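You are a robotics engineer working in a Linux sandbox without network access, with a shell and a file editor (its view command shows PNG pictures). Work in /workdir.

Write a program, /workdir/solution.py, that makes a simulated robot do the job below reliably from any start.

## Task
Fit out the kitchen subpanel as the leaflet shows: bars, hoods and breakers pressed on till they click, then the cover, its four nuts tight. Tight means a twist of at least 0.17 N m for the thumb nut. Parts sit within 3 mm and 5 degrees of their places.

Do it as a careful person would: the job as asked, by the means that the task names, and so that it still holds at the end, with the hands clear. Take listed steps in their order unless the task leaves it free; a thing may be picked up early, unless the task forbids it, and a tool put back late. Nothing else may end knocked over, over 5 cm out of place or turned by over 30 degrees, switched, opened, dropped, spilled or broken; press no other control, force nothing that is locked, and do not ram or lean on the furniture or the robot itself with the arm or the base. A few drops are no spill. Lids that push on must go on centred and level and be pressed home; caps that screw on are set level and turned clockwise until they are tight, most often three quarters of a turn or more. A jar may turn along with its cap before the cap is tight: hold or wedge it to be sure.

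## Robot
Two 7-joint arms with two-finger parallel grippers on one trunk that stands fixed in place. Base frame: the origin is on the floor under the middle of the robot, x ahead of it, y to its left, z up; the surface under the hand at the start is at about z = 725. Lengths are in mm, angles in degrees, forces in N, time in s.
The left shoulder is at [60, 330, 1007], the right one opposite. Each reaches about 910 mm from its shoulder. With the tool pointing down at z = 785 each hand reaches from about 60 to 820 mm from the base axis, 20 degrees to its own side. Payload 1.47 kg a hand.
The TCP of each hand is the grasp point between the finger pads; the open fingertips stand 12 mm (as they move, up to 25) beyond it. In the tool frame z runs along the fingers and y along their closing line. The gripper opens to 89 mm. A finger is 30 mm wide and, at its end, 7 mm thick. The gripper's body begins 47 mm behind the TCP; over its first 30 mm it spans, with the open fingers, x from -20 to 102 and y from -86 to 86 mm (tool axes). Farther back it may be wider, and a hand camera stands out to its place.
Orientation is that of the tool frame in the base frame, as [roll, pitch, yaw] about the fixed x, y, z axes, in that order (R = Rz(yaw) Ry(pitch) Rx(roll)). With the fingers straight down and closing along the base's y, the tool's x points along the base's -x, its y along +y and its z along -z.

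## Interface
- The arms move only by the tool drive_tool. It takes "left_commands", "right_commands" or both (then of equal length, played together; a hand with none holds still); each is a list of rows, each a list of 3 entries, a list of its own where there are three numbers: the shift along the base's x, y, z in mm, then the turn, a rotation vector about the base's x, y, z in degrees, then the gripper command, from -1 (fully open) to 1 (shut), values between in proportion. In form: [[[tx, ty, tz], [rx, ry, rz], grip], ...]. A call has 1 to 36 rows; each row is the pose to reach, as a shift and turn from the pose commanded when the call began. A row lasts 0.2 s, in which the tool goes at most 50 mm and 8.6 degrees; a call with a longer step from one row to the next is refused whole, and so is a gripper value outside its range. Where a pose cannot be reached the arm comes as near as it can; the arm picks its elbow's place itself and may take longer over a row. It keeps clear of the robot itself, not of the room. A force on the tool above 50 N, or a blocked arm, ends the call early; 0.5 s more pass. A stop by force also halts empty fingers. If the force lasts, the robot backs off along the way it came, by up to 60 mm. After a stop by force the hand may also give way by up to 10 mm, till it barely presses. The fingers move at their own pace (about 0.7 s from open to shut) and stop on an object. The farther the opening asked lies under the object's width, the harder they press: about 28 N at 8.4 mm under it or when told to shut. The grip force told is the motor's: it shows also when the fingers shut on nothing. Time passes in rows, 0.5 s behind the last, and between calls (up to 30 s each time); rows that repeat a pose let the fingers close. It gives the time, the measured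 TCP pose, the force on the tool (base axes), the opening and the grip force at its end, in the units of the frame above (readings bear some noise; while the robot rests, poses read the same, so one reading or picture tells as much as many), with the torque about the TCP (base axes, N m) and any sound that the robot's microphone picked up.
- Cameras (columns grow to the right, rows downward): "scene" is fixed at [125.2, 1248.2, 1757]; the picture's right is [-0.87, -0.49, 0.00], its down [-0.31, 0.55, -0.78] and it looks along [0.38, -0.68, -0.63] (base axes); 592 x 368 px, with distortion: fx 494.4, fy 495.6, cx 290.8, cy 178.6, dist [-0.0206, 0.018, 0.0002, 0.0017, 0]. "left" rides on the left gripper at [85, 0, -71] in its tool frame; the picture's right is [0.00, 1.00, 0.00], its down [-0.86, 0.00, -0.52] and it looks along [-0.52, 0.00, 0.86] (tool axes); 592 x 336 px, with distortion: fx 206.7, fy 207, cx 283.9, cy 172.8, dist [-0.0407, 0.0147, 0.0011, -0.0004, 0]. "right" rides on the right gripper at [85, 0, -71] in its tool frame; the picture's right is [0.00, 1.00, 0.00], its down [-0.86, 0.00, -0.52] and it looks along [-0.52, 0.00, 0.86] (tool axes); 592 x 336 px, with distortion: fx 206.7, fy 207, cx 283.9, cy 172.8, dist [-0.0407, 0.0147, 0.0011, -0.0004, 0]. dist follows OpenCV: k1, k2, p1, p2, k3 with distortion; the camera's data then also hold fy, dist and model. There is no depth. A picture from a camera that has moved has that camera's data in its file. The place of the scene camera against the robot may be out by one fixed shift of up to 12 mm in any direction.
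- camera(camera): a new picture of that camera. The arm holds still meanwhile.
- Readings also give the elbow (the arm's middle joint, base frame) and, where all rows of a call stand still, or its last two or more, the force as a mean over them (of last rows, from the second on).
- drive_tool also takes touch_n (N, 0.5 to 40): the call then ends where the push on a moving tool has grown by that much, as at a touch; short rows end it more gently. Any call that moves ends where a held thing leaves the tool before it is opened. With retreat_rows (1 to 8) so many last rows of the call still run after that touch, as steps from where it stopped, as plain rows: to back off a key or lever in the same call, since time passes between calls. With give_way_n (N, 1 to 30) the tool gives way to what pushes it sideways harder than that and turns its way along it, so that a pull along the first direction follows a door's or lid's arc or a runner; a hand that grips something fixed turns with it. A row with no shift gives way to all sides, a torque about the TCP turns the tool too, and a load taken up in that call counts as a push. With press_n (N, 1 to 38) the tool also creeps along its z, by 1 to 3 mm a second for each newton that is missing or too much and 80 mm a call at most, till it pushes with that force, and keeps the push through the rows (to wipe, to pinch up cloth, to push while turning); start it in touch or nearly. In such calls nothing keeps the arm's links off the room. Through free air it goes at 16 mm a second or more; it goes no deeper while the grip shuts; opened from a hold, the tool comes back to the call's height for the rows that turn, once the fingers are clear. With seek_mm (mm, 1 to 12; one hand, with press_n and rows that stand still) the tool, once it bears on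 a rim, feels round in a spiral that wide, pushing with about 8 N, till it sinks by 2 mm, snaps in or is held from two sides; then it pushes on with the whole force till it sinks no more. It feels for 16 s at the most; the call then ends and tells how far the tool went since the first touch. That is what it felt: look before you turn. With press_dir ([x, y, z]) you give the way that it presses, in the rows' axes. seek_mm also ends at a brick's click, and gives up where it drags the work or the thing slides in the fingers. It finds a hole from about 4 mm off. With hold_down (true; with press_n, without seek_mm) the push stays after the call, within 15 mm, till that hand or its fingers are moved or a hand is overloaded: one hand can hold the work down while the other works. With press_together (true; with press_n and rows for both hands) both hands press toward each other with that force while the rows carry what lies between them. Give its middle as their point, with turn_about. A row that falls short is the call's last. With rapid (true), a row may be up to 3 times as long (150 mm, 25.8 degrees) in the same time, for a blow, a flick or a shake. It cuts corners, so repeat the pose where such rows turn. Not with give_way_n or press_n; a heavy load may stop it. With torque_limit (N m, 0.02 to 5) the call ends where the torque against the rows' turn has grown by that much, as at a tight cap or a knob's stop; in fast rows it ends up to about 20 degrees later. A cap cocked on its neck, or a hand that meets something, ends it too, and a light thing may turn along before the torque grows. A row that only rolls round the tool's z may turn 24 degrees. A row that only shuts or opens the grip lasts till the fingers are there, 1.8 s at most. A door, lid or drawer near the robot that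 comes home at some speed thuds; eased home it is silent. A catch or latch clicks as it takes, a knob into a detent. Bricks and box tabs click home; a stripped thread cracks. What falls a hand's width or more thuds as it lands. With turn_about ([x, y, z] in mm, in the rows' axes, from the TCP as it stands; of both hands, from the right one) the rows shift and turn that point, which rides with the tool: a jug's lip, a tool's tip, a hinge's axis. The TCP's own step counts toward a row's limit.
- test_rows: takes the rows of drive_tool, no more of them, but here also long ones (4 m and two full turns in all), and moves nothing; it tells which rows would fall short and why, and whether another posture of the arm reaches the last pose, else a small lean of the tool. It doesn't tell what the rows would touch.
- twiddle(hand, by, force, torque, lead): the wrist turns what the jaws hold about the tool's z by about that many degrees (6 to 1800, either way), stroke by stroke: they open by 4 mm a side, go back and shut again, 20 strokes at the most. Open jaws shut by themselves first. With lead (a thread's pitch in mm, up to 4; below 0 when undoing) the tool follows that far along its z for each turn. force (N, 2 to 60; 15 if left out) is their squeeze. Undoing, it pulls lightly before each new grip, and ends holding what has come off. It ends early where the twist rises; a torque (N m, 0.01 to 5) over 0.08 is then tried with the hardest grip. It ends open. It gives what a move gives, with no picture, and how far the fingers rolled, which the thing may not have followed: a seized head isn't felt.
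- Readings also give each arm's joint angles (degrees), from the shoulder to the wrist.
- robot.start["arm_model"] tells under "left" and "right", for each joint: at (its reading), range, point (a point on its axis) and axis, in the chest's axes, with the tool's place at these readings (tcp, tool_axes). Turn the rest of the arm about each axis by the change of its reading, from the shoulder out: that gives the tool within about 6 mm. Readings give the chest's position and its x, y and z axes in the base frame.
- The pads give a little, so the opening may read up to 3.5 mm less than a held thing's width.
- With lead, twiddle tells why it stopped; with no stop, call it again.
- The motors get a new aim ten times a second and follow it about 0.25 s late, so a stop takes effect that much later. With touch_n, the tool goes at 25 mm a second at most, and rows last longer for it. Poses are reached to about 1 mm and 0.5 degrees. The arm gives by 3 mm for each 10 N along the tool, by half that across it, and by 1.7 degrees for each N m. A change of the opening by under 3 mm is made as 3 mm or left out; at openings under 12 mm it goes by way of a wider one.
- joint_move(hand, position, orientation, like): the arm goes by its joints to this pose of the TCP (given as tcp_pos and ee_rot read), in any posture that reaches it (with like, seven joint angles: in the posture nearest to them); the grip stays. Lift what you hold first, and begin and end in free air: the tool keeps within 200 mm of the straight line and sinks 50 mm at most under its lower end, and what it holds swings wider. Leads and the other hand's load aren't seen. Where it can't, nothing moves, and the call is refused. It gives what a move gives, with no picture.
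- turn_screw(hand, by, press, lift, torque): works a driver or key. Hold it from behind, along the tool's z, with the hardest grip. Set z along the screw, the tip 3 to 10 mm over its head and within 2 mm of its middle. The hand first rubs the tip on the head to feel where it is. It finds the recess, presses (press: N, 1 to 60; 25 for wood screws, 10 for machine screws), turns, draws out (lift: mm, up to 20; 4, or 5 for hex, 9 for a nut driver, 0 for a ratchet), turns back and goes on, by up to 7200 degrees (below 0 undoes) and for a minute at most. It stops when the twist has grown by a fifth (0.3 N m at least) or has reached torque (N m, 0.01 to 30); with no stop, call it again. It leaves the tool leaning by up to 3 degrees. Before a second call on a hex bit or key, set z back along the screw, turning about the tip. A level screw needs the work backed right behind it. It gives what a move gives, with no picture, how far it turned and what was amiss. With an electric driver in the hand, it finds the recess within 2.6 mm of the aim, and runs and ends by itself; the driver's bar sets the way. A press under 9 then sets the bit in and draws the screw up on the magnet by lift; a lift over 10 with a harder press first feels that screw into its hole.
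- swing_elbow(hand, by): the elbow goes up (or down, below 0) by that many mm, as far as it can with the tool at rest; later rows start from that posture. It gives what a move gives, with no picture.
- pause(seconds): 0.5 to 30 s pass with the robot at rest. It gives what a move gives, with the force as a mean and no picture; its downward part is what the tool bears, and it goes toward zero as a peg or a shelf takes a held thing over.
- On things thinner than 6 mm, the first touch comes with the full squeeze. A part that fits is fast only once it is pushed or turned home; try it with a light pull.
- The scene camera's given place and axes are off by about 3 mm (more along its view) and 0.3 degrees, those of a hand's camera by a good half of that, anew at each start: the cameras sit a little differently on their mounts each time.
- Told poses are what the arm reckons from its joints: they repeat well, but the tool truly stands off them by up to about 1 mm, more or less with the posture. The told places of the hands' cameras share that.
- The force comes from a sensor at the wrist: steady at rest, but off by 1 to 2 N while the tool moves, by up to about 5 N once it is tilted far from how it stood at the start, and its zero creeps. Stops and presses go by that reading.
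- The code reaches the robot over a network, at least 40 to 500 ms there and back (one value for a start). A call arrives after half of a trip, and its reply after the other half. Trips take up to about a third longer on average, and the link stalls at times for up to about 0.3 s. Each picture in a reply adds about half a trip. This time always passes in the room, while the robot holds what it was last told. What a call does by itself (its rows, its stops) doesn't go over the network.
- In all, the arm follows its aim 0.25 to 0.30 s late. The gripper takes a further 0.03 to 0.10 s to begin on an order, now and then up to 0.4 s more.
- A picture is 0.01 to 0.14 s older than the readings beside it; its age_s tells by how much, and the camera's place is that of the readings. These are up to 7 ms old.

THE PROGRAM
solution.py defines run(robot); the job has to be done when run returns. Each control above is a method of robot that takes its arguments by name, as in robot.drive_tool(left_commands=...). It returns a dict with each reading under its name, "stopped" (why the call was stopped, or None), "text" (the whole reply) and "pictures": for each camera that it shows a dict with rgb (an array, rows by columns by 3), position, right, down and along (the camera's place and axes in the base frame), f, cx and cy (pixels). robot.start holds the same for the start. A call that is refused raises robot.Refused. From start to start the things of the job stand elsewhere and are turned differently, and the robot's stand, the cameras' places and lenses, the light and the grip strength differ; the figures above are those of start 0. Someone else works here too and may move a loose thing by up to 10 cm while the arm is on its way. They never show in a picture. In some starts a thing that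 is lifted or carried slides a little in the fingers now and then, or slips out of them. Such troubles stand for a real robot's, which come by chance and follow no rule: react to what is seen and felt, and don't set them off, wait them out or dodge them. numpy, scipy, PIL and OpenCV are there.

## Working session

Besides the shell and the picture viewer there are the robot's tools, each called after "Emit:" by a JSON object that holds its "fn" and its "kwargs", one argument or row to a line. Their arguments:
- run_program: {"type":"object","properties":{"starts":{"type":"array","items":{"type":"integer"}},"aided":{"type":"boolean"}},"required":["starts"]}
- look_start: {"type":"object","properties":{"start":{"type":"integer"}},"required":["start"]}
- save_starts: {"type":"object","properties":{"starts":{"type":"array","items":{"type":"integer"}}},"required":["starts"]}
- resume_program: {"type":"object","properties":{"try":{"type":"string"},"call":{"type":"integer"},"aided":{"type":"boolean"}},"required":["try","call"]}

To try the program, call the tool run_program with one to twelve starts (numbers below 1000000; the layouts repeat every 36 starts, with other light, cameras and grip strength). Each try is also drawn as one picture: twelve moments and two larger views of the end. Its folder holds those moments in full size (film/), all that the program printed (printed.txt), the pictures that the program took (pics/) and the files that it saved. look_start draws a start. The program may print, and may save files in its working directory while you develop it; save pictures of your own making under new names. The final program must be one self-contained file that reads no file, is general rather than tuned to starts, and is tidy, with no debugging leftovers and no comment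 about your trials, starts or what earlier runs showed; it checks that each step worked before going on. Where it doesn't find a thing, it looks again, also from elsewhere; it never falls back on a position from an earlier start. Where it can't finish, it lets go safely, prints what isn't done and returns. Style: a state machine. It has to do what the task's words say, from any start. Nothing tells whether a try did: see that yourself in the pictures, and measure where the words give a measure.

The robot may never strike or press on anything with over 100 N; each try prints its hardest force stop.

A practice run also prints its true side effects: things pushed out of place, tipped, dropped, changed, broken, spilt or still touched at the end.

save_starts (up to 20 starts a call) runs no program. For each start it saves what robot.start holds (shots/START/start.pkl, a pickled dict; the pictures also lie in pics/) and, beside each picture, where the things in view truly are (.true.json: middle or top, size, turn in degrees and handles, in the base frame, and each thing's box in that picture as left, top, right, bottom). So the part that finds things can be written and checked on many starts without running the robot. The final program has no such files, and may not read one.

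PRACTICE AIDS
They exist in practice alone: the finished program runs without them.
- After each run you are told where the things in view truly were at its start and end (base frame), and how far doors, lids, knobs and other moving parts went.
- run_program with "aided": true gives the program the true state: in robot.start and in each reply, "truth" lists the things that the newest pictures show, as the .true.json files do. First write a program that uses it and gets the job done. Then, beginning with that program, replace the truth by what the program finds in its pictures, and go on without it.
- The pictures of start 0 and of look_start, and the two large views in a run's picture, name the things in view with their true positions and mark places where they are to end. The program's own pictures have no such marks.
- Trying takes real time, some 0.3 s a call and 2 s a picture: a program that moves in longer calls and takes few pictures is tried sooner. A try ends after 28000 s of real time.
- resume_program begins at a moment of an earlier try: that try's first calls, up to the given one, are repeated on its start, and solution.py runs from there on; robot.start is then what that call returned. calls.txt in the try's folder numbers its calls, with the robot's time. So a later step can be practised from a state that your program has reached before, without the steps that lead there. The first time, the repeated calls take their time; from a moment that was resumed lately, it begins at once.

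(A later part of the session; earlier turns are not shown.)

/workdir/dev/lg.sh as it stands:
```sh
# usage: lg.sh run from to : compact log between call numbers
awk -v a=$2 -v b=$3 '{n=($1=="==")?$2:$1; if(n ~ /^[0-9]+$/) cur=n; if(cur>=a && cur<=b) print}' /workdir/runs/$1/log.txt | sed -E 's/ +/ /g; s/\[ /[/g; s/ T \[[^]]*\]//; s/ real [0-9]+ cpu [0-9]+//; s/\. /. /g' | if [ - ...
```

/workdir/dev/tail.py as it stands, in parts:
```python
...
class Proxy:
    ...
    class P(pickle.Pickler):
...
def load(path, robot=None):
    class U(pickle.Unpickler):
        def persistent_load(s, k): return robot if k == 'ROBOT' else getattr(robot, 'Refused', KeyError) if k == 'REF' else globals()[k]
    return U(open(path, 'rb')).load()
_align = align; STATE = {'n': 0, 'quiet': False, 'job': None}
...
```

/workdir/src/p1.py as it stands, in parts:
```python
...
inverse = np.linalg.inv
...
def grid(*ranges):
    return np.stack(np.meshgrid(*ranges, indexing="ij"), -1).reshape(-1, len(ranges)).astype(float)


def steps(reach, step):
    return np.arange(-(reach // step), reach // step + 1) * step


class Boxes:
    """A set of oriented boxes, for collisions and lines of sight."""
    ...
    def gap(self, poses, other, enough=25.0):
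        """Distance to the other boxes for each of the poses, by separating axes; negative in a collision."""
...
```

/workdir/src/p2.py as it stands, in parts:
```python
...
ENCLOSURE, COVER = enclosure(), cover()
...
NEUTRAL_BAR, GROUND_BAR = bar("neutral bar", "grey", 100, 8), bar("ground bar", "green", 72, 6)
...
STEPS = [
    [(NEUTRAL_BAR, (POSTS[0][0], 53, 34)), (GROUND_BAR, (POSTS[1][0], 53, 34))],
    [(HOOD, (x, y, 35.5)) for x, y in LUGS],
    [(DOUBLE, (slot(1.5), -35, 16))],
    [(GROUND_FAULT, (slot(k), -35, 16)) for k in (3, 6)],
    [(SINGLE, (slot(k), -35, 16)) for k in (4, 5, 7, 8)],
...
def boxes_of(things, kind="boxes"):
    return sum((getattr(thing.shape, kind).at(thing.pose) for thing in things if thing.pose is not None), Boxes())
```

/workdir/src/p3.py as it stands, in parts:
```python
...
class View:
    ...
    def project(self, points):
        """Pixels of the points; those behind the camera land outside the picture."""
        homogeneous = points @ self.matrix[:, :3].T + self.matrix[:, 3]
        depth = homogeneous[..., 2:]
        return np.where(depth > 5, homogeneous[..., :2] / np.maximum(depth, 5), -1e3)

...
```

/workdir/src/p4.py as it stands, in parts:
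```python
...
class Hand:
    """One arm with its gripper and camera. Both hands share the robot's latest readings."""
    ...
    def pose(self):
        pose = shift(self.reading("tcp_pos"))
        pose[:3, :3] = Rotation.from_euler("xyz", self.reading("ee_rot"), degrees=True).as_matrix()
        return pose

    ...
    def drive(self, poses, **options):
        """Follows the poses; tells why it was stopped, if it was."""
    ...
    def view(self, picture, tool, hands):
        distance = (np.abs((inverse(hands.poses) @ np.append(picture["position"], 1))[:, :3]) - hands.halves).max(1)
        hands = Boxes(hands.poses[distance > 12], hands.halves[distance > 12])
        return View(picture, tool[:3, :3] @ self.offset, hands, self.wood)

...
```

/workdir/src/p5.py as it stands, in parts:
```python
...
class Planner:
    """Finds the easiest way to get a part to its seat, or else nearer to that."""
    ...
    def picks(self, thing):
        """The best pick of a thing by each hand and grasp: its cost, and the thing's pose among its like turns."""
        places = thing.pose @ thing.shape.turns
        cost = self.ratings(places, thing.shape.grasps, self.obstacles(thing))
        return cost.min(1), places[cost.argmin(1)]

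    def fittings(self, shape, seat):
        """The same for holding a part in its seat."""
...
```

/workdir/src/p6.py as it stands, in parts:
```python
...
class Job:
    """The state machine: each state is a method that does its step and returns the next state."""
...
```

```bash
cd /workdir; grep -E '^(45[3-7]) ' runs/015_start7/log.txt | cut -c1-420; python3 - <<'E'
import cv2,numpy as np
f=lambda n:cv2.resize(cv2.imread('/workdir/runs/015_start7/'+n+'.jpg'),None,fx=.66,fy=.66,interpolation=cv2.INTER_AREA)
cv2.imwrite('/workdir/v/a.png',np.vstack([np.hstack([f('a0452_cover'),f('a0530_cover')]),np.hstack([f('a0633_nut'),f('a0542_nut')])]))
E
```

```text
453 t866 l drive6  [595.  665.6 855.2] F [ 0.1  0.1 -4.3] T [0.01, 0.02, 0.02] o 13.9 q [116, -46, -134, 81, -34, 66, -12] 
455 t874 l drive31  [628.4 -17.5 856. ] F [ 0.3  0.4 -4.5] T [-0.03, 0.02, 0.02] o 13.9 q [175, -78, -91, 63, -79, 94, 29] 
456 t875 l drive25 {'touch_n': 4.0} [627.7 -19.8 855.4] F [ 0.1  0.1 -4.5] T [0.0, 0.0, 0.04] o 13.9 q [175, -79, -89, 64, -81, 95, 30] 
457 t877 l drive1  [626.9 -20.4 854.1] F [0.1 0.4 0.4] T [-0.05, 0.03, 0.02] o 25.7 q [175, -80, -89, 64, -81, 95, 30] heard: thud
```

View /workdir/v/a.png

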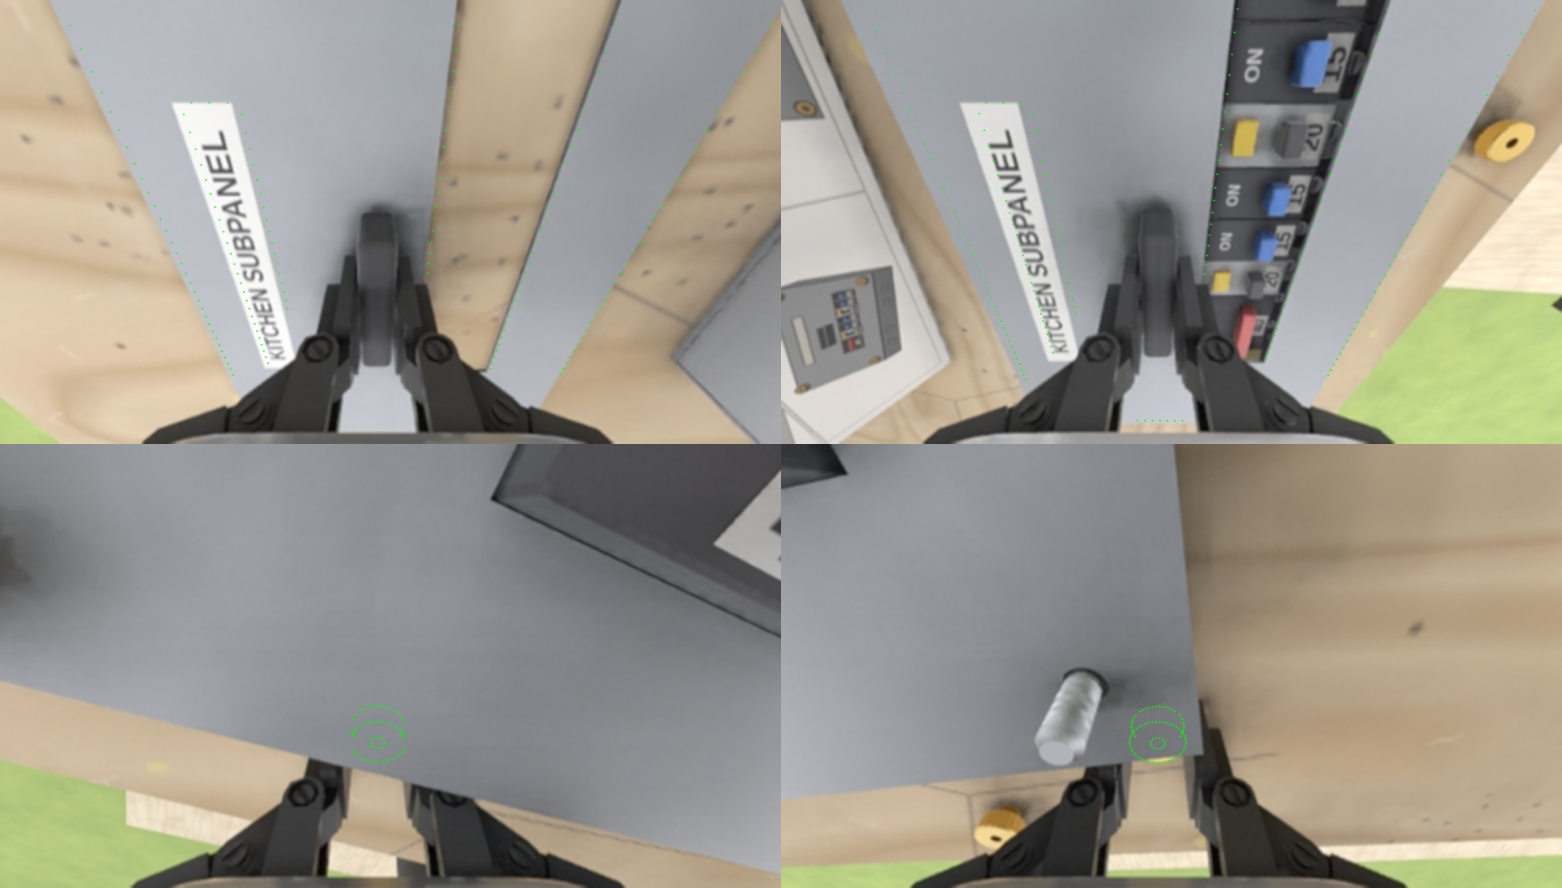

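```bash
cd /workdir; bash dev/lg.sh 015_start7 395 456 q | grep -E '^[0-9]+ t[0-9]+ l (joint|drive([4-9]|[0-9][0-9]) \[)' | sed -E 's/ F \[[^]]*\] o [0-9.]+//' | cut -c1-110; for s in 0 7 13 16; do grep -oE ' [lr] drive[0-9]+ .* q \[[^]]*\]' runs/015_start$s/log.txt | sed -E 's/^ ([lr]).* q \[([^]]*)\]/\1 \2/' | tr -d , | python3 -c "
import sys,numpy as np
L=[l.split() for l in sys.stdin]
for h in 'lr':
    q=np.array([l[1:] for l in L if l[0]==h],int); print(h,q.min(0),q.max(0))"; done
```

```text
399 t775 l drive16 [399.4 580.4 939.6] q [-12, -8, -23, 129, -3, 57, -33] 
401 t778 l drive13 [559.1 310.3 846. ] q [6, 14, -4, 119, 1, 46, -82] 
408 t790 l drive4 [544. 328.4 850.7] q [3, 11, -3, 123, 1, 45, -86] 
410 t794 l drive13 [400. 579.7 939.7] q [-15, -8, -20, 129, -3, 57, -33] 
412 t798 l drive13 [661.3 334.4 849.4] q [0, 32, 0, 92, 0, 55, -85] 
414 t802 l drive15 [593.4 660.6 850. ] q [-16, 38, -21, 84, 15, 59, -39] 
419 t810 l drive20 [594.5 648. 854.3] q [-16, 37, -19, 85, 13, 59, -40] STOP: the held thing left the tool; th
421 t813 l joint0 [399.5 579.8 940.3] q [-42, -7, 5, 129, 1, 57, -37] 
432 t830 l drive6 [415. 660. 945.] q [-41, -6, -8, 135, 39, 36, -78] 
434 t833 l drive8 [665.6 660.2 945.3] q [-28, 27, -3, 93, 29, 36, -52] 
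436 t836 l drive8 [664.3 419.1 945.2] q [-5, 11, -3, 119, 15, 19, -21] 
438 t838 l drive8 [664.9 171.1 943.9] q [24, 14, -9, 115, -17, 21, 30] 
440 t841 l drive8 [414.7 169.7 945.4] q [30, -30, -2, 158, -34, 28, 54] 
442 t843 l drive8 [415.5 420.3 945.1] q [18, -46, -41, 163, -39, 28, 9] 
444 t850 l drive6 [399.6 579.5 940.6] q [38, -23, -68, 128, -24, 62, -17] 
446 t853 l drive13 [661.8 336.7 836.8] q [135, -51, -119, 89, -47, 67, -58] 
448 t858 l drive15 [594.9 665.4 849.3] q [116, -47, -134, 81, -35, 65, -12] 
453 t866 l drive6 [595. 665.6 855.2] q [116, -46, -134, 81, -34, 66, -12] 
455 t874 l drive31 [628.4 -17.5 856. ] q [175, -78, -91, 63, -79, 94, 29] 
l [ -41  -73 -140   49  -65   18  -79] [173  54  12 163  42  84 108]
r [-16 -42 -40 104 -34  17 -36] [ 52  35  19 168  69  59  65]
l [ -76  -83 -139   42  -81   -2 -135] [175  77  55 163  61  99 103]
r [-155  -72 -124   71  -52   17 -119] [ 92  50 120 168  64 117  94]
l [ -44  -47 -125   63  -44   19  -81] [156  55  28 163  48  70  55]
r [-16 -42 -41  82 -34  17 -15] [ 56  46  19 168  15  59  64]
l [ -41  -58 -142   65  -41   19  -79] [162  27  40 164  40  73  55]
r [-15 -42 -40 104 -34  17 -27] [ 47  31  19 168  68  60  65]
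```

```bash
cd /workdir; cat > dev/ev.sh <<'E'
bash /workdir/dev/lg.sh $1 $2 $3 | grep -v -E 'joint0|== [0-9]+ (choose|leave|recover|press)' | awk '/== [0-9]+ survey/{s=1; print} /^\[\(/{s=0; next} !s' | grep -v -E ' drive([0-9]+) \[[^]]*\] F \[[^]]*\] o [0-9.]+ $' | grep -v -E '\{P[0-9.]+ G1\} .* o [0-9.]+ $' | sed -E 's/; the commanded pose is now the measured one//; s/ F \[[^]]*\]//; s/\{T4.0\}/T/' | cut -c1-${4:-200}
E
bash dev/ev.sh 015_start0 74 505 | grep -v 'align.*enclosure'; grep -o "('hood', [^)]*)" runs/015_start0/log.txt | tr '\n' ' '
```

```text
PLAN hood left cost 4.1 w23 at [490.5 490.5 752.9] tilt 0 up [0. 0. 1.] -> (-116, -11, 35.5) [676. 303.4 788.4] tilt 0 up [0. 0. 1.]
== 76 pick
 align a0078_hood met 0.80 moved [-0.2 -1.1 -0.1] [-0. -0. 0.] err [0.3 0.4 0.4] yaw -5.44 (-96.0, 0)
79 t139 l drive21 T [490.3 490.2 752.9] o 34.4 
!! Setback in pick: the fingers missed the hood
== 82 survey
PLAN hood left cost 4.1 w23 at [539.1 537. 752.9] tilt 0 up [0. 0. 1.] -> (-116, -11, 35.5) [676.2 304.2 788.4] tilt 0 up [0. 0. 1.]
== 107 pick
 align a0109_hood met 0.89 moved [-0.1 -1.1 -0.2] [0. -0. -0.5] err [0.1 0.9 0.3] yaw -0.12 (-90.0, 0)
110 t192 l drive18 T [538.9 535.1 752.9] o 35.6 
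 align a0112_hood met 0.47 moved [0.5 0. 0. ] [0. 0. 0.] err [0.6 -0.8 0.5] yaw -0.12 (-90.0, 0)
== 112 insert
113 t195 l drive18 [573.2 476.5 853.4] o 0.0 STOP: the held thing left the tool
!! Setback in insert: the left hand fell short: STOP: the held thing left the tool
== 114 survey
PLAN hood left cost 4.8 w23 at [580.7 -50.3 752.9] tilt 0 up [0. 0. 1.] -> (-116, -11, 35.5) [676.3 304.3 788.4] tilt 0 up [0. 0. 1.]
== 139 pick
 align a0141_hood met 0.94 moved [0.6 -0.3 -0. ] [-0. -0. 0.7] err [1.3 0.5 0.5] yaw -46.87 (-47.0, 0)
142 t249 l drive18 T [581.1 -50.2 754. ] o 34.7 
 align a0144_hood met 0.65 moved [-0.8 0. 0.1] [0. 0. -0.] err [-0.2 -1.3 0.6] yaw -46.87 (-47.0, 0)
== 144 insert
 align a0146_hood met 0.74 moved [0. -0. -0.5] [0. 1. -0.] err [-0.3 -1.3 -0.3] yaw -5.47 (-5.0, 0)
147 t258 l drive9 T [677.3 304. 811.5] o 22.7 
 align a0148_hood met 0.80 moved [-0. 0. 0.3] [-0. 0.4 0. ] err [0.2 -2.1 -0.2] yaw -5.47 (-5.0, 1)
149 t260 l drive6 T [677.6 303.7 801.5] o 22.7 TOUCH5
153 t266 l drive5 {P30 G1} [676.5 304.6 789.8] o 22.7 heard: snap
PLAN hood left cost 43.9 w19 at [497. 525.6 754.5] tilt 0 up [0. 1. 0.] -> None [481.5 519.4 754.5] tilt 0 up [0. 1. 0.]
== 160 pick
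 align a0162_hood met 0.96 moved [-1.7 -0.1 0.1] [-0. -0. 0.8] err [-1.6 1.5 0.6] yaw 83.55 (-97.0, 90)
163 t286 l drive20 T [495.3 526.1 754.7] o 31.6 
 align a0165_hood met 0.46 moved [-0.3 0.1 -0. ] [0. 0. 0.] err [1.4 1.3 0.5] yaw 83.55 (-97.0, 90)
== 165 put_down
 align a0167_hood met 0.53 moved [-0.2 0. -0.4] [0. -0.1 -0. ] err [-0.1 -0.2 -0.8] yaw 29.95 (-150.0, 90)
168 t296 l drive23 T [482.1 521.2 754.6] o 18.8 TOUCH23
PLAN hood left cost 43.6 w19 at [481.9 519.6 754.5] tilt 0 up [0. 1. 0.] -> None [481.5 519.4 754.5] tilt 0 up [0. 1. 0.]
== 172 pick
 align a0174_hood met 0.90 moved [-0.9 1.7 0.1] [-0. -0. -0.7] err [-1. 1.3 0.6] yaw 29.48 (-150.0, 90)
175 t308 l drive21 T [481.3 520.5 754.2] o 31.1 
 align a0177_hood met 0.74 moved [-0.5 -0. 0.1] [0. -0. 0.] err [-0.8 -1.6 0.6] yaw 29.48 (-151.0, 90)
== 177 put_down
 align a0179_hood met 0.73 moved [-0.1 -0.2 0.5] [0. 0.1 -0. ] err [-0.5 -1.5 0.5] yaw 29.98 (-150.0, 90)
180 t316 l drive23 T [482.6 519.3 753.9] o 18.8 TOUCH23
PLAN hood left cost 43.6 w19 at [481.9 519.5 754.5] tilt 0 up [0. 1. 0.] -> None [481.5 519.4 754.5] tilt 0 up [0. 1. 0.]
== 184 pick
 align a0186_hood met 0.92 moved [0.8 0.2 0.1] [0. -0. -0.5] err [-0.3 1.7 0.6] yaw 29.58 (-150.0, 90)
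187 t328 l drive20 T [482.7 520. 754.7] o 31.1 
 align a0189_hood met 0.61 moved [-0.6 -0.1 0.1] [0. -0. -0.] err [-0.6 -0.8 0.6] yaw 29.58 (-150.0, 90)
== 189 put_down
 align a0191_hood met 0.65 moved [0. -0.1 0.1] [0. 0.1 -0. ] err [-1. -1. 0.8] yaw 29.60 (-150.0, 90)
192 t337 l drive23 T [481.9 520.6 754.5] o 18.8 TOUCH23
PLAN hood left cost 43.6 w19 at [481.3 520.2 754.5] tilt 0 up [0. 1. 0.] -> None [481.5 519.4 754.5] tilt 0 up [0. 1. 0.]
== 196 pick
 align a0198_hood met 0.97 moved [1. 0.9 0.1] [-0. -0. -0.1] err [-0.7 1.2 0.6] yaw 29.98 (-149.0, 90)
199 t348 l drive20 T [482.7 521.3 755.4] o 31.1 
 align a0201_hood met 0.50 moved [-0.8 -0.2 0. ] [-0. -0. -0.] err [-0. -1.1 0.5] yaw 29.99 (-150.0, 90)
== 201 put_down
 align a0203_hood met 0.54 moved [-0. -0.1 0.5] [0. 0.2 -0. ] err [-0.6 -0.5 1. ] yaw 30.00 (-150.0, 90)
204 t357 l drive23 T [482.7 519.8 755.1] o 18.8 TOUCH23
PLAN hood left cost 43.6 w19 at [481.8 519.6 754.5] tilt 0 up [0. 1. 0.] -> None [481.5 519.4 754.5] tilt 0 up [0. 1. 0.]
== 208 pick
 align a0210_hood met 0.89 moved [0.2 0.6 0. ] [-0. -0. -1.1] err [-1. 1.2 0.5] yaw 29.05 (-150.0, 90)
211 t368 l drive20 T [481.3 520.8 754.4] o 31.1 
 align a0213_hood met 0.57 moved [0.3 -0.2 -0.2] [-0. 0. -0.] err [-0.5 -0.8 0.3] yaw 29.06 (-151.0, 90)
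== 213 put_down
 align a0215_hood met 0.68 moved [-0.1 -0.3 0.2] [0. 0.1 -0. ] err [-0.5 -1.4 0.5] yaw 29.78 (-150.0, 90)
216 t377 l drive23 T [481.8 519.2 754.5] o 19.3 TOUCH23
PLAN hood left cost 43.6 w19 at [482.2 519.6 754.5] tilt 0 up [0. 1. 0.] -> None [481.5 519.4 754.5] tilt 0 up [0. 1. 0.]
== 220 pick
 align a0222_hood met 0.89 moved [0.5 0.5 0.1] [-0. 0. -0.3] err [-0.3 2. 0.6] yaw 30.00 (-150.0, 90)
223 t389 l drive20 T [481.8 519.8 754.6] o 31.1 
 align a0225_hood met 0.60 moved [-0.6 -0. -0. ] [0. -0. -0.] err [-0.4 -1.1 0.5] yaw 30.00 (-150.0, 90)
== 225 put_down
 align a0227_hood met 0.93 moved [-0.2 -0.1 -0.3] [-0. -0.1 -0. ] err [0. -0.8 -0.6] yaw 30.00 (-150.0, 90)
228 t397 l drive23 T [481.2 520.2 754.4] o 18.8 TOUCH23
PLAN hood left cost 43.6 w19 at [481.3 520.1 754.5] tilt 0 up [0. 1. 0.] -> None [481.5 519.4 754.5] tilt 0 up [0. 1. 0.]
== 232 pick
 align a0234_hood met 0.93 moved [0.4 0.9 0.1] [-0. 0. -0.7] err [-0.3 2. 0.6] yaw 29.28 (-150.0, 90)
235 t409 l drive20 T [481.4 521.3 754.8] o 31.1 
 align a0237_hood met 0.42 moved [-0.2 -0.1 -0.1] [-0. -0. 0.] err [0. -1.1 0.4] yaw 29.28 (-151.0, 90)
== 237 put_down
 align a0239_hood met 0.66 moved [-0.2 -0.1 0.1] [-0. 0.1 -0. ] err [-0.6 -1. -0.3] yaw 30.08 (-150.0, 90)
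240 t417 l drive23 T [482.7 519.1 754.9] o 18.8 TOUCH23
PLAN hood left cost 43.6 w19 at [482.4 518.8 754.5] tilt 0 up [0. 1. 0.] -> None [481.5 519.4 754.5] tilt 0 up [0. 1. 0.]
== 244 pick
 align a0246_hood met 0.97 moved [0. 0.7 0.1] [-0. 0. -0.7] err [-0.6 1.5 0.6] yaw 29.29 (-150.0, 90)
247 t429 l drive20 T [481.9 518.8 755.2] o 31.1 
 align a0249_hood met 0.67 moved [-0.4 -0.2 0.1] [-0. -0. -0.] err [-0.1 -1.8 0.5] yaw 29.30 (-151.0, 90)
== 249 put_down
 align a0251_hood met 0.80 moved [-0.2 -0.1 -0.2] [-0. 0. 0.] err [0.2 -1.8 -0. ] yaw 29.89 (-150.0, 90)
252 t437 l drive23 T [482.2 518.6 754.7] o 18.8 TOUCH23
PLAN hood left cost 43.6 w19 at [482.2 519.3 754.5] tilt 0 up [0. 1. 0.] -> None [481.5 519.4 754.5] tilt 0 up [0. 1. 0.]
== 256 pick
 align a0258_hood met 0.93 moved [0.5 0.2 0.1] [-0. -0. -1.] err [-0.3 1.6 0.6] yaw 28.91 (-150.0, 90)
259 t449 l drive20 T [482.7 520.2 754.8] o 31.1 
 align a0261_hood met 0.60 moved [-0.5 -0.1 0. ] [-0. -0. -0.] err [-0.4 -0.7 0.5] yaw 28.91 (-151.0, 90)
== 261 put_down
 align a0263_hood met 0.64 moved [-0.1 -0.3 0.2] [-0. -0. -0.] err [-0.1 -0.8 0.1] yaw 30.02 (-150.0, 90)
264 t458 l drive23 T [481.8 520.2 755.1] o 18.8 TOUCH23
PLAN hood left cost 43.6 w19 at [481.2 519.6 754.5] tilt 0 up [0. 1. 0.] -> None [481.5 519.4 754.5] tilt 0 up [0. 1. 0.]
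== 268 pick
 align a0270_hood met 0.90 moved [0.3 0.9 0. ] [-0. -0. -0.8] err [-0.5 1.5 0.5] yaw 29.17 (-150.0, 90)
271 t469 l drive20 T [481.2 520. 754.3] o 31.1 
 align a0273_hood met 0.57 moved [-0.4 -0.2 0. ] [-0. -0. -0.] err [-0.1 -1.7 0.5] yaw 29.18 (-151.0, 90)
== 273 put_down
 align a0275_hood met 0.78 moved [-0.1 -0.1 0.4] [-0. 0. 0.] err [0. -1.7 0.5] yaw 30.18 (-150.0, 90)
276 t478 l drive23 T [482.2 519.8 754.3] o 19.3 TOUCH23
PLAN hood left cost 43.6 w19 at [482.1 520.2 754.5] tilt 0 up [0. 1. 0.] -> None [481.5 519.4 754.5] tilt 0 up [0. 1. 0.]
== 280 pick
 align a0282_hood met 0.96 moved [0.3 0.5 0.2] [0. -0. -0.4] err [-0.6 1.7 0.7] yaw 29.71 (-150.0, 90)
283 t489 l drive20 T [482. 521. 754.9] o 31.1 
 align a0285_hood met 0.30 moved [-0.8 -0.2 -0. ] [-0. -0. -0.] err [-1. -1.2 0.5] yaw 29.72 (-151.0, 90)
== 285 put_down
 align a0287_hood met 0.80 moved [-0.1 -0.2 3.1] [-0. 0.1 -0. ] err [-0.2 -1.4 -0. ] yaw 29.73 (-150.0, 90)
288 t498 l drive23 T [482.7 519.6 758.1] o 18.8 TOUCH23
PLAN hood left cost 43.6 w19 at [481.8 519.4 754.5] tilt 0 up [0. 1. 0.] -> None [481.5 519.4 754.5] tilt 0 up [0. 1. 0.]
== 292 pick
 align a0294_hood met 0.92 moved [0.8 1.2 0. ] [-0. -0. -0.6] err [-0.4 2.5 0.5] yaw 29.48 (-150.0, 90)
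295 t510 l drive20 T [482.4 520.6 754.8] o 31.1 
 align a0297_hood met 0.38 moved [-0.5 -0. 0.1] [0. -0. -0.] err [-0.6 -0.7 0.6] yaw 29.49 (-150.0, 90)
== 297 put_down
 align a0299_hood met 0.62 moved [-0.2 -0.3 0.4] [0. 0.2 -0. ] err [0. -1.4 1. ] yaw 30.01 (-150.0, 90)
300 t518 l drive23 T [482.2 519.7 754.8] o 19.3 TOUCH23
PLAN hood left cost 43.6 w19 at [481.7 519.6 754.5] tilt 0 up [0. 1. 0.] -> None [481.5 519.4 754.5] tilt 0 up [0. 1. 0.]
== 304 pick
 align a0306_hood met 0.90 moved [0.5 0.4 0.1] [-0. -0. -0.5] err [-0.8 1. 0.6] yaw 29.54 (-150.0, 90)
307 t529 l drive20 T [482.3 520.2 755.1] o 31.1 
 align a0309_hood met 0.43 moved [-0.6 0. -0. ] [-0. -0. 0.] err [-0.8 -1.2 0.4] yaw 29.54 (-151.0, 90)
== 309 put_down
 align a0311_hood met 0.54 moved [0.1 -0.2 0.4] [-0. 0.2 -0. ] err [-0.5 -0.1 0.5] yaw 29.94 (-150.0, 90)
312 t538 l drive23 T [482.3 519.9 754.5] o 18.8 TOUCH23
PLAN hood left cost 43.6 w19 at [482. 519.6 754.5] tilt 0 up [0. 1. 0.] -> None [481.5 519.4 754.5] tilt 0 up [0. 1. 0.]
== 316 pick
 align a0318_hood met 0.90 moved [0.1 1. 0.1] [-0. -0. -0.3] err [-0.9 1.6 0.6] yaw 29.65 (-150.0, 90)
319 t550 l drive20 T [481.6 521.1 754. ] o 31.1 
 align a0321_hood met 0.45 moved [-0.8 0. 0. ] [0. -0. 0.] err [-0.4 -0.4 0.5] yaw 29.65 (-150.0, 90)
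== 321 put_down
322 t552 l drive7 [481.8 520.8 829.9] o 0.0 STOP: the held thing left the tool
!! Setback in put_down: the left hand fell short: STOP: the held thing left the tool
== 324 survey
PLAN hood left cost 43.6 w19 at [480.4 514.9 754.5] tilt 0 up [0. 1. 0.] -> None [481.5 519.4 754.5] tilt 0 up [0. 1. 0.]
== 349 pick
 align a0351_hood met 0.95 moved [-0.4 -0.6 0.1] [0. 0. -0.6] err [-1. 1.3 0.6] yaw 17.89 (-162.0, 90)
352 t599 l drive18 T [480.6 514.4 754.1] o 30.5 
 align a0354_hood met 0.65 moved [-0.1 -0. 0.1] [0. -0. 0.] err [-0. -0.4 0.6] yaw 17.88 (-163.0, 90)
== 354 put_down
 align a0356_hood met 0.52 moved [-0.2 -0.1 0.5] [0. 0.4 -0. ] err [0. -1. 0.4] yaw 30.29 (-150.0, 90)
357 t608 l drive23 T [482.4 519.1 754.1] o 19.3 TOUCH23
PLAN hood left cost 43.6 w19 at [482. 519.1 754.5] tilt 0 up [0. 1. 0.] -> None [481.5 519.4 754.5] tilt 0 up [0. 1. 0.]
== 362 pick
 align a0364_hood met 0.90 moved [0.2 1.2 0.1] [-0. 0. -0.9] err [-0.8 1.3 0.6] yaw 28.95 (-151.0, 90)
365 t623 l drive20 T [481.7 520.4 754.7] o 31.1 
 align a0367_hood met 0.40 moved [-0.8 -0.1 -0.1] [-0. 0. -0.] err [0. -1.2 0.4] yaw 28.95 (-151.0, 90)
== 367 put_down
 align a0369_hood met 0.75 moved [0. -0. 0.4] [0. 0.2 -0. ] err [-0.7 -0.7 -0.2] yaw 29.85 (-150.0, 90)
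370 t631 l drive23 T [481.7 520.1 754.8] o 18.8 TOUCH23
PLAN hood left cost 43.6 w19 at [481.4 519.8 754.5] tilt 0 up [0. 1. 0.] -> None [481.5 519.4 754.5] tilt 0 up [0. 1. 0.]
== 374 pick
 align a0376_hood met 0.84 moved [0.3 1.3 0.1] [-0. -0. -0.] err [-0.2 2.1 0.6] yaw 29.92 (-150.0, 90)
377 t643 l drive20 T [482.1 521. 754.3] o 31.1 
 align a0379_hood met 0.59 moved [-1.1 -0.2 0.1] [-0. -0. -0.] err [-0.7 -1.2 0.6] yaw 29.93 (-150.0, 90)
== 379 put_down
 align a0381_hood met 0.76 moved [-0. -0.1 0.3] [-0. 0. 0.] err [-0.6 -2. 0.3] yaw 29.93 (-150.0, 90)
382 t651 l drive23 T [483.2 519.7 754.2] o 18.8 TOUCH23
PLAN hood left cost 43.6 w19 at [481.7 519.5 754.5] tilt 0 up [0. 1. 0.] -> None [481.5 519.4 754.5] tilt 0 up [0. 1. 0.]
== 386 pick
 align a0388_hood met 0.95 moved [0.3 0.4 0.1] [-0. -0. -0.7] err [-1. 2. 0.6] yaw 29.36 (-150.0, 90)
389 t664 l drive20 T [481.8 519.9 753.1] o 31.1 
 align a0391_hood met 0.56 moved [-0.2 -0.3 0. ] [-0. -0. -0.] err [0.3 -1.2 0.5] yaw 29.38 (-150.0, 90)
== 391 put_down
 align a0393_hood met 0.76 moved [-0.1 -0.1 -0.1] [0. -0.2 0. ] err [-0.6 -1.9 0.2] yaw 30.08 (-150.0, 90)
394 t673 l drive23 T [481.5 519.1 752.9] o 19.3 TOUCH23
PLAN hood left cost 43.6 w19 at [481.3 519.3 754.5] tilt 0 up [0. 1. 0.] -> None [481.5 519.4 754.5] tilt 0 up [0. 1. 0.]
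== 398 pick
 align a0400_hood met 0.89 moved [0.3 0.6 0.1] [-0. -0. -0.] err [-0.4 1.9 0.6] yaw 30.05 (-150.0, 90)
401 t685 l drive20 T [481.9 520.1 755. ] o 31.1 
 align a0403_hood met 0.68 moved [-0.5 -0.2 -0. ] [-0. -0. -0.] err [-0.4 -1.1 0.5] yaw 30.05 (-150.0, 90)
== 403 put_down
 align a0405_hood met 0.75 moved [-0. -0.1 0.5] [0. -0.1 -0. ] err [-1. -1.3 0.2] yaw 30.05 (-150.0, 90)
406 t693 l drive23 T [482.3 519.5 754.9] o 18.8 TOUCH23
PLAN hood left cost 43.6 w19 at [481.6 519.4 754.5] tilt 0 up [0. 1. 0.] -> None [481.5 519.4 754.5] tilt 0 up [0. 1. 0.]
== 410 pick
 align a0412_hood met 0.96 moved [0.8 0.7 0.1] [-0. -0. -1.] err [-0.6 2.1 0.6] yaw 29.02 (-150.0, 90)
413 t704 l drive20 T [482.5 520.8 753.8] o 31.1 
 align a0415_hood met 0.38 moved [-0.4 -0.3 0. ] [-0. -0. -0.] err [0.4 -1.1 0.5] yaw 29.04 (-151.0, 90)
== 415 put_down
 align a0417_hood met 0.72 moved [-0.1 -0.1 0.3] [-0. -0. -0.] err [-0.3 -1.4 0.7] yaw 30.04 (-150.0, 90)
418 t710 l drive23 T [482.2 518.9 822.7] o 0.0 STOP: the held thing left the tool
!! Setback in put_down: something lies where the hood was to go
== 420 survey
PLAN hood left cost 5.3 w23 at [520. 527.3 752.9] tilt 0 up [0. 0. 1.] -> (-116, -59, 35.5) [635.4 308.3 788.4] tilt 0 up [0. 0. 1.]
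== 445 pick
 align a0447_hood met 0.89 moved [-1.5 0.6 0.1] [-0. 0. -4.] err [-1.9 1.8 0.6] yaw 56.97 (148.0, 180)
448 t757 l drive18 T [518.5 527.9 753.2] o 34.4 
 align a0450_hood met 0.21 moved [2.6 -0.1 0. ] [-0. -0. -0.] err [3.3 -0.4 0.5] yaw 56.97 (147.0, 180)
!! Setback in pick: the hood doesn't sit in the fingers as it should
== 452 put_down
454 t767 l drive23 T [487.5 523.6 753.3] o 22.7 TOUCH23
== 456 survey
PLAN hood left cost 5.2 w23 at [487.9 525.2 752.9] tilt 0 up [0. 0. 1.] -> (-116, -59, 35.5) [635.6 308.4 788.4] tilt 0 up [0. 0. 1.]
== 481 pick
 align a0483_hood met 0.84 moved [-0.4 -0.8 0.2] [-0. 0. -1.] err yaw 29.80 
484 t816 l drive18 T [487.5 524.1 753.2] o 34.7 
 align a0486_hood met 0.29 moved [2. 0. 0.] [-0. 0. 0.] err [1.9 -0.9 0.6] yaw 29.80 (120.0, 180)
== 486 insert
 align a0488_hood met 0.55 moved [-0.2 0. -2.6] [0. -0.8 -0. ] err [2. -1.2 -2.7] yaw -5.19 (85.0, 180)
489 t824 l drive10 T [633.1 307.8 808.4] o 22.7 
 align a0490_hood met 0.67 moved [-0. 0. 0.5] [-0. 1. 0.] err [2.2 -0.7 -2.7] yaw -5.90 (84.0, 179)
491 t826 l drive6 T [633.3 308.1 803.1] o 22.7 TOUCH4
493 t844 l drive5 {P10 S4} [633.1 307.7 803. ] o 22.7 went: [-0.2, -0.4, -0.1]
 align a0495_hood met 0.91 moved [-0.2 0. -0.2] [0. -0.3 -0. ] err [2. -0.9 -2.1] yaw -5.70 (84.0, 180)
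496 t847 l drive5 T [633.4 308. 803.1] o 22.7 TOUCH2
498 t865 l drive5 {P10 S4} [633.5 307.5 802.9] o 22.7 went: [-0.3, -0.6, -0.1]
 align a0500_hood met 0.91 moved [-0.1 0. 0.2] [-0. -0.1 0. ] err [2.1 -1.3 -1.4] yaw -5.70 (84.0, 179)
501 t867 l drive5 T [633.2 307.6 802.7] o 22.7 TOUCH3
503 t886 l drive5 {P10 S4} [634.1 306.1 802.7] o 22.7 went: [-0.3, -0.7, -0.1]
!! Setback in insert: the hood doesn't go into its seat
('hood', [491.0, 491.0, 735.0]) ('hood', [581.0, -50.0, 734.0]) ('hood', [581.0, -50.0, 734.0]) ('hood', [539.0, 537.0, 734.0]) ('hood', [581.0, -50.0, 734.0]) ('hood', [497.0, 526.0, 736.0]) ('hood', [480.0, 515.0, 736.0]) ('hood', [517.0, 521.0, 734.0]) ('hood', [482.0, 522.0, 735.0]) ('hood', [480.0, 480.0, 734.0]) ('hood', [483.0, 460.0, 734.0]) ('hood', [482.0, 460.0, 734.0]) 
```

View /workdir/runs/015_start0/film.png

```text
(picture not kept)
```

```bash
cd /workdir; export OMP_NUM_THREADS=1 OPENBLAS_NUM_THREADS=1; cat > dev/lib.py <<'E'
import sys,glob,pickle,time
exec(''.join(open(f'/workdir/src/p{k}.py').read() for k in range(1,7))+open('/workdir/dev/tail.py').read())
class R:
    Refused=KeyError
    start={'chest position':[0,0,1007.],'left_tcp_pos':[400,580,940],'right_tcp_pos':[400,-500,940],'left_ee_rot':[180,0,0],'right_ee_rot':[180,0,0],'left_opening':50,'right_opening':50}
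    def test_rows(s,**k): return {}
Job.park=lambda s,h:None
def state(run,n):
    job,name=load(sorted(glob.glob(f'/workdir/runs/{run}/j{n:04d}_*.pkl'))[0],R()); job.hands[0].readings.update(R.start); return job
def shot(run,n):
    d=load(f'/workdir/runs/{run}/s{n:04d}.pkl',R()); h=Hand(R(),d['hand'],R.start); h.offset,h.wood=d['offset'],d['wood']; d['view']=h.view(*d['shot']); d['tool']=d['shot'][1]; return d
def gam(v): return (255*(np.clip(v.rgb,0,255)[...,::-1]/255)**.7).astype(np.uint8)
def crop(v,c,n=70,z=3,im=None):
    return cv2.resize(cv2.getRectSubPix(gam(v),(n,n),tuple(map(float,v.project(np.array(c,float))))),None,fx=z,fy=z,interpolation=cv2.INTER_CUBIC)
E
cat > /tmp/d3.py <<'E'
exec(open('/workdir/dev/lib.py').read())
ims=[]
for n,c in ((447,(519,527,734)),(450,(519,527,734)),(162,(496,526,736)),(165,(496,526,736)),(78,(490,490,734)),(434,(519,527,734)),(436,(519,527,734))):
    try: ims.append(crop(shot('015_start0',n)['view'],c,80 if n not in (434,436) else 40,3 if n not in (434,436) else 6))
    except Exception as e: print(n,e)
cv2.imwrite('v/a.png',np.hstack(ims))
for run,n in (('015_start13',81),('015_start16',105)):
    job=state(run,n); pl=Planner(job); t=[t for t in job.loose if t.shape is GROUND_BAR][0]
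    print(run,t.middle,t.pose[:3,:3].round(2).tolist(),'fit',pl.fittings(GROUND_BAR,STEPS[0][1][1])[0].min(1),'pick',pl.picks(t)[0].min(1))
    print([(o.shape.name,o.middle,round(o.shape.boxes.gap(o.pose,boxes_of([t]),60)[0])) for o in job.things if o is not t and o.shape.boxes.gap(o.pose,boxes_of([t]),60)[0]<60])
# cover handle offset
for n in (452,489,526):
    d=shot('015_start7',n); P=[p for k,p in d['things'] if k=='cover'][0]
    Q,met=_align(COVER,P,[d['view']],Boxes(),(3,3,1,.2,.2,.5),P[:3,:3],grid(steps(3,1),steps(4,1),[0],[0],[0],[0])); print(met,(inverse(Q)@d['tool'])[:3,3],(inverse(P)@d['tool'])[:3,3])
E
python3 /tmp/d3.py; grep PLAN runs/015_start13/log.txt runs/015_start16/log.txt | cut -c24-170
```

```text
434 [Errno 2] No such file or directory: '/workdir/runs/015_start0/s0434.pkl'
436 [Errno 2] No such file or directory: '/workdir/runs/015_start0/s0436.pkl'
015_start13 [529.8 207.6 735.5] [[0.27, -0.96, 0.0], [0.96, 0.27, 0.0], [0.0, 0.0, 1.0]] fit [4.4 inf] pick [inf inf]
[('enclosure', array([666.8, 159.3, 757.5]), 17)]
015_start16 [518.3 302.1 734. ] [[-0.35, -0.0, 0.94], [0.94, -0.0, 0.35], [0.0, 1.0, 0.0]] fit [3.9 inf] pick [inf inf]
[('enclosure', array([674.8, 225.3, 757.5]), 27), ('nut', array([472.8, 208.3, 733. ]), 51)]
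1.0 [ 0.4 11.1 30.1] [ 0.1 13.5 30.5]
1.0 [ 0.3 11.3 30.2] [ 0.1 13.4 30.8]
1.0 [ 0.3 10.9 29.4] [ 0.  13.3 30. ]
t:PLAN enclosure left cost 0.8 w3 at [584.4 122.2 796.5] tilt 0 up [0. 0. 1.] -> None [564.4 172.2 796.5] tilt 0 up [0. 0. 1.]
t:PLAN neutral bar left cost 36.9 w18 at [527.5 -25.  753. ] tilt 0 up [0. 0. 1.] -> None [465.1 640.  753. ] tilt 0 up [0. 0. 1.]
t:PLAN neutral bar left cost 4.2 w18 at [429.4 618.5 757. ] tilt 0 up [0. 0. 1.] -> (-55, 53, 34) [722.8 211.3 791. ] tilt 0 up [0. 0. 1.]
t:PLAN nut right cost 3.4 w24 at [450.3 168.8 753.9] tilt 0 up [0. 0. 1.] -> None [414.6 164.9 753.9] tilt 0 up [0. 0. 1.]
t:PLAN neutral bar right cost 11.0 w22 at [457.1  27.3 752. ] tilt 0 up [0. 1. 0.] -> HO [520.   -7.4 862.6] g2 [-12.   0.  32.] (-55, 53, 34) [725
t:PLAN nut left cost 3.5 w24 at [503.9 385.5 753.9] tilt 0 up [0. 0. 1.] -> None [478.9 427.2 753.9] tilt 0 up [0. 0. 1.]
t:PLAN nut left cost 4.6 w24 at [522.9 225.8 753.9] tilt 0 up [0. 0. 1.] -> None [438.9 127.2 753.9] tilt 0 up [0. 0. 1.]
```

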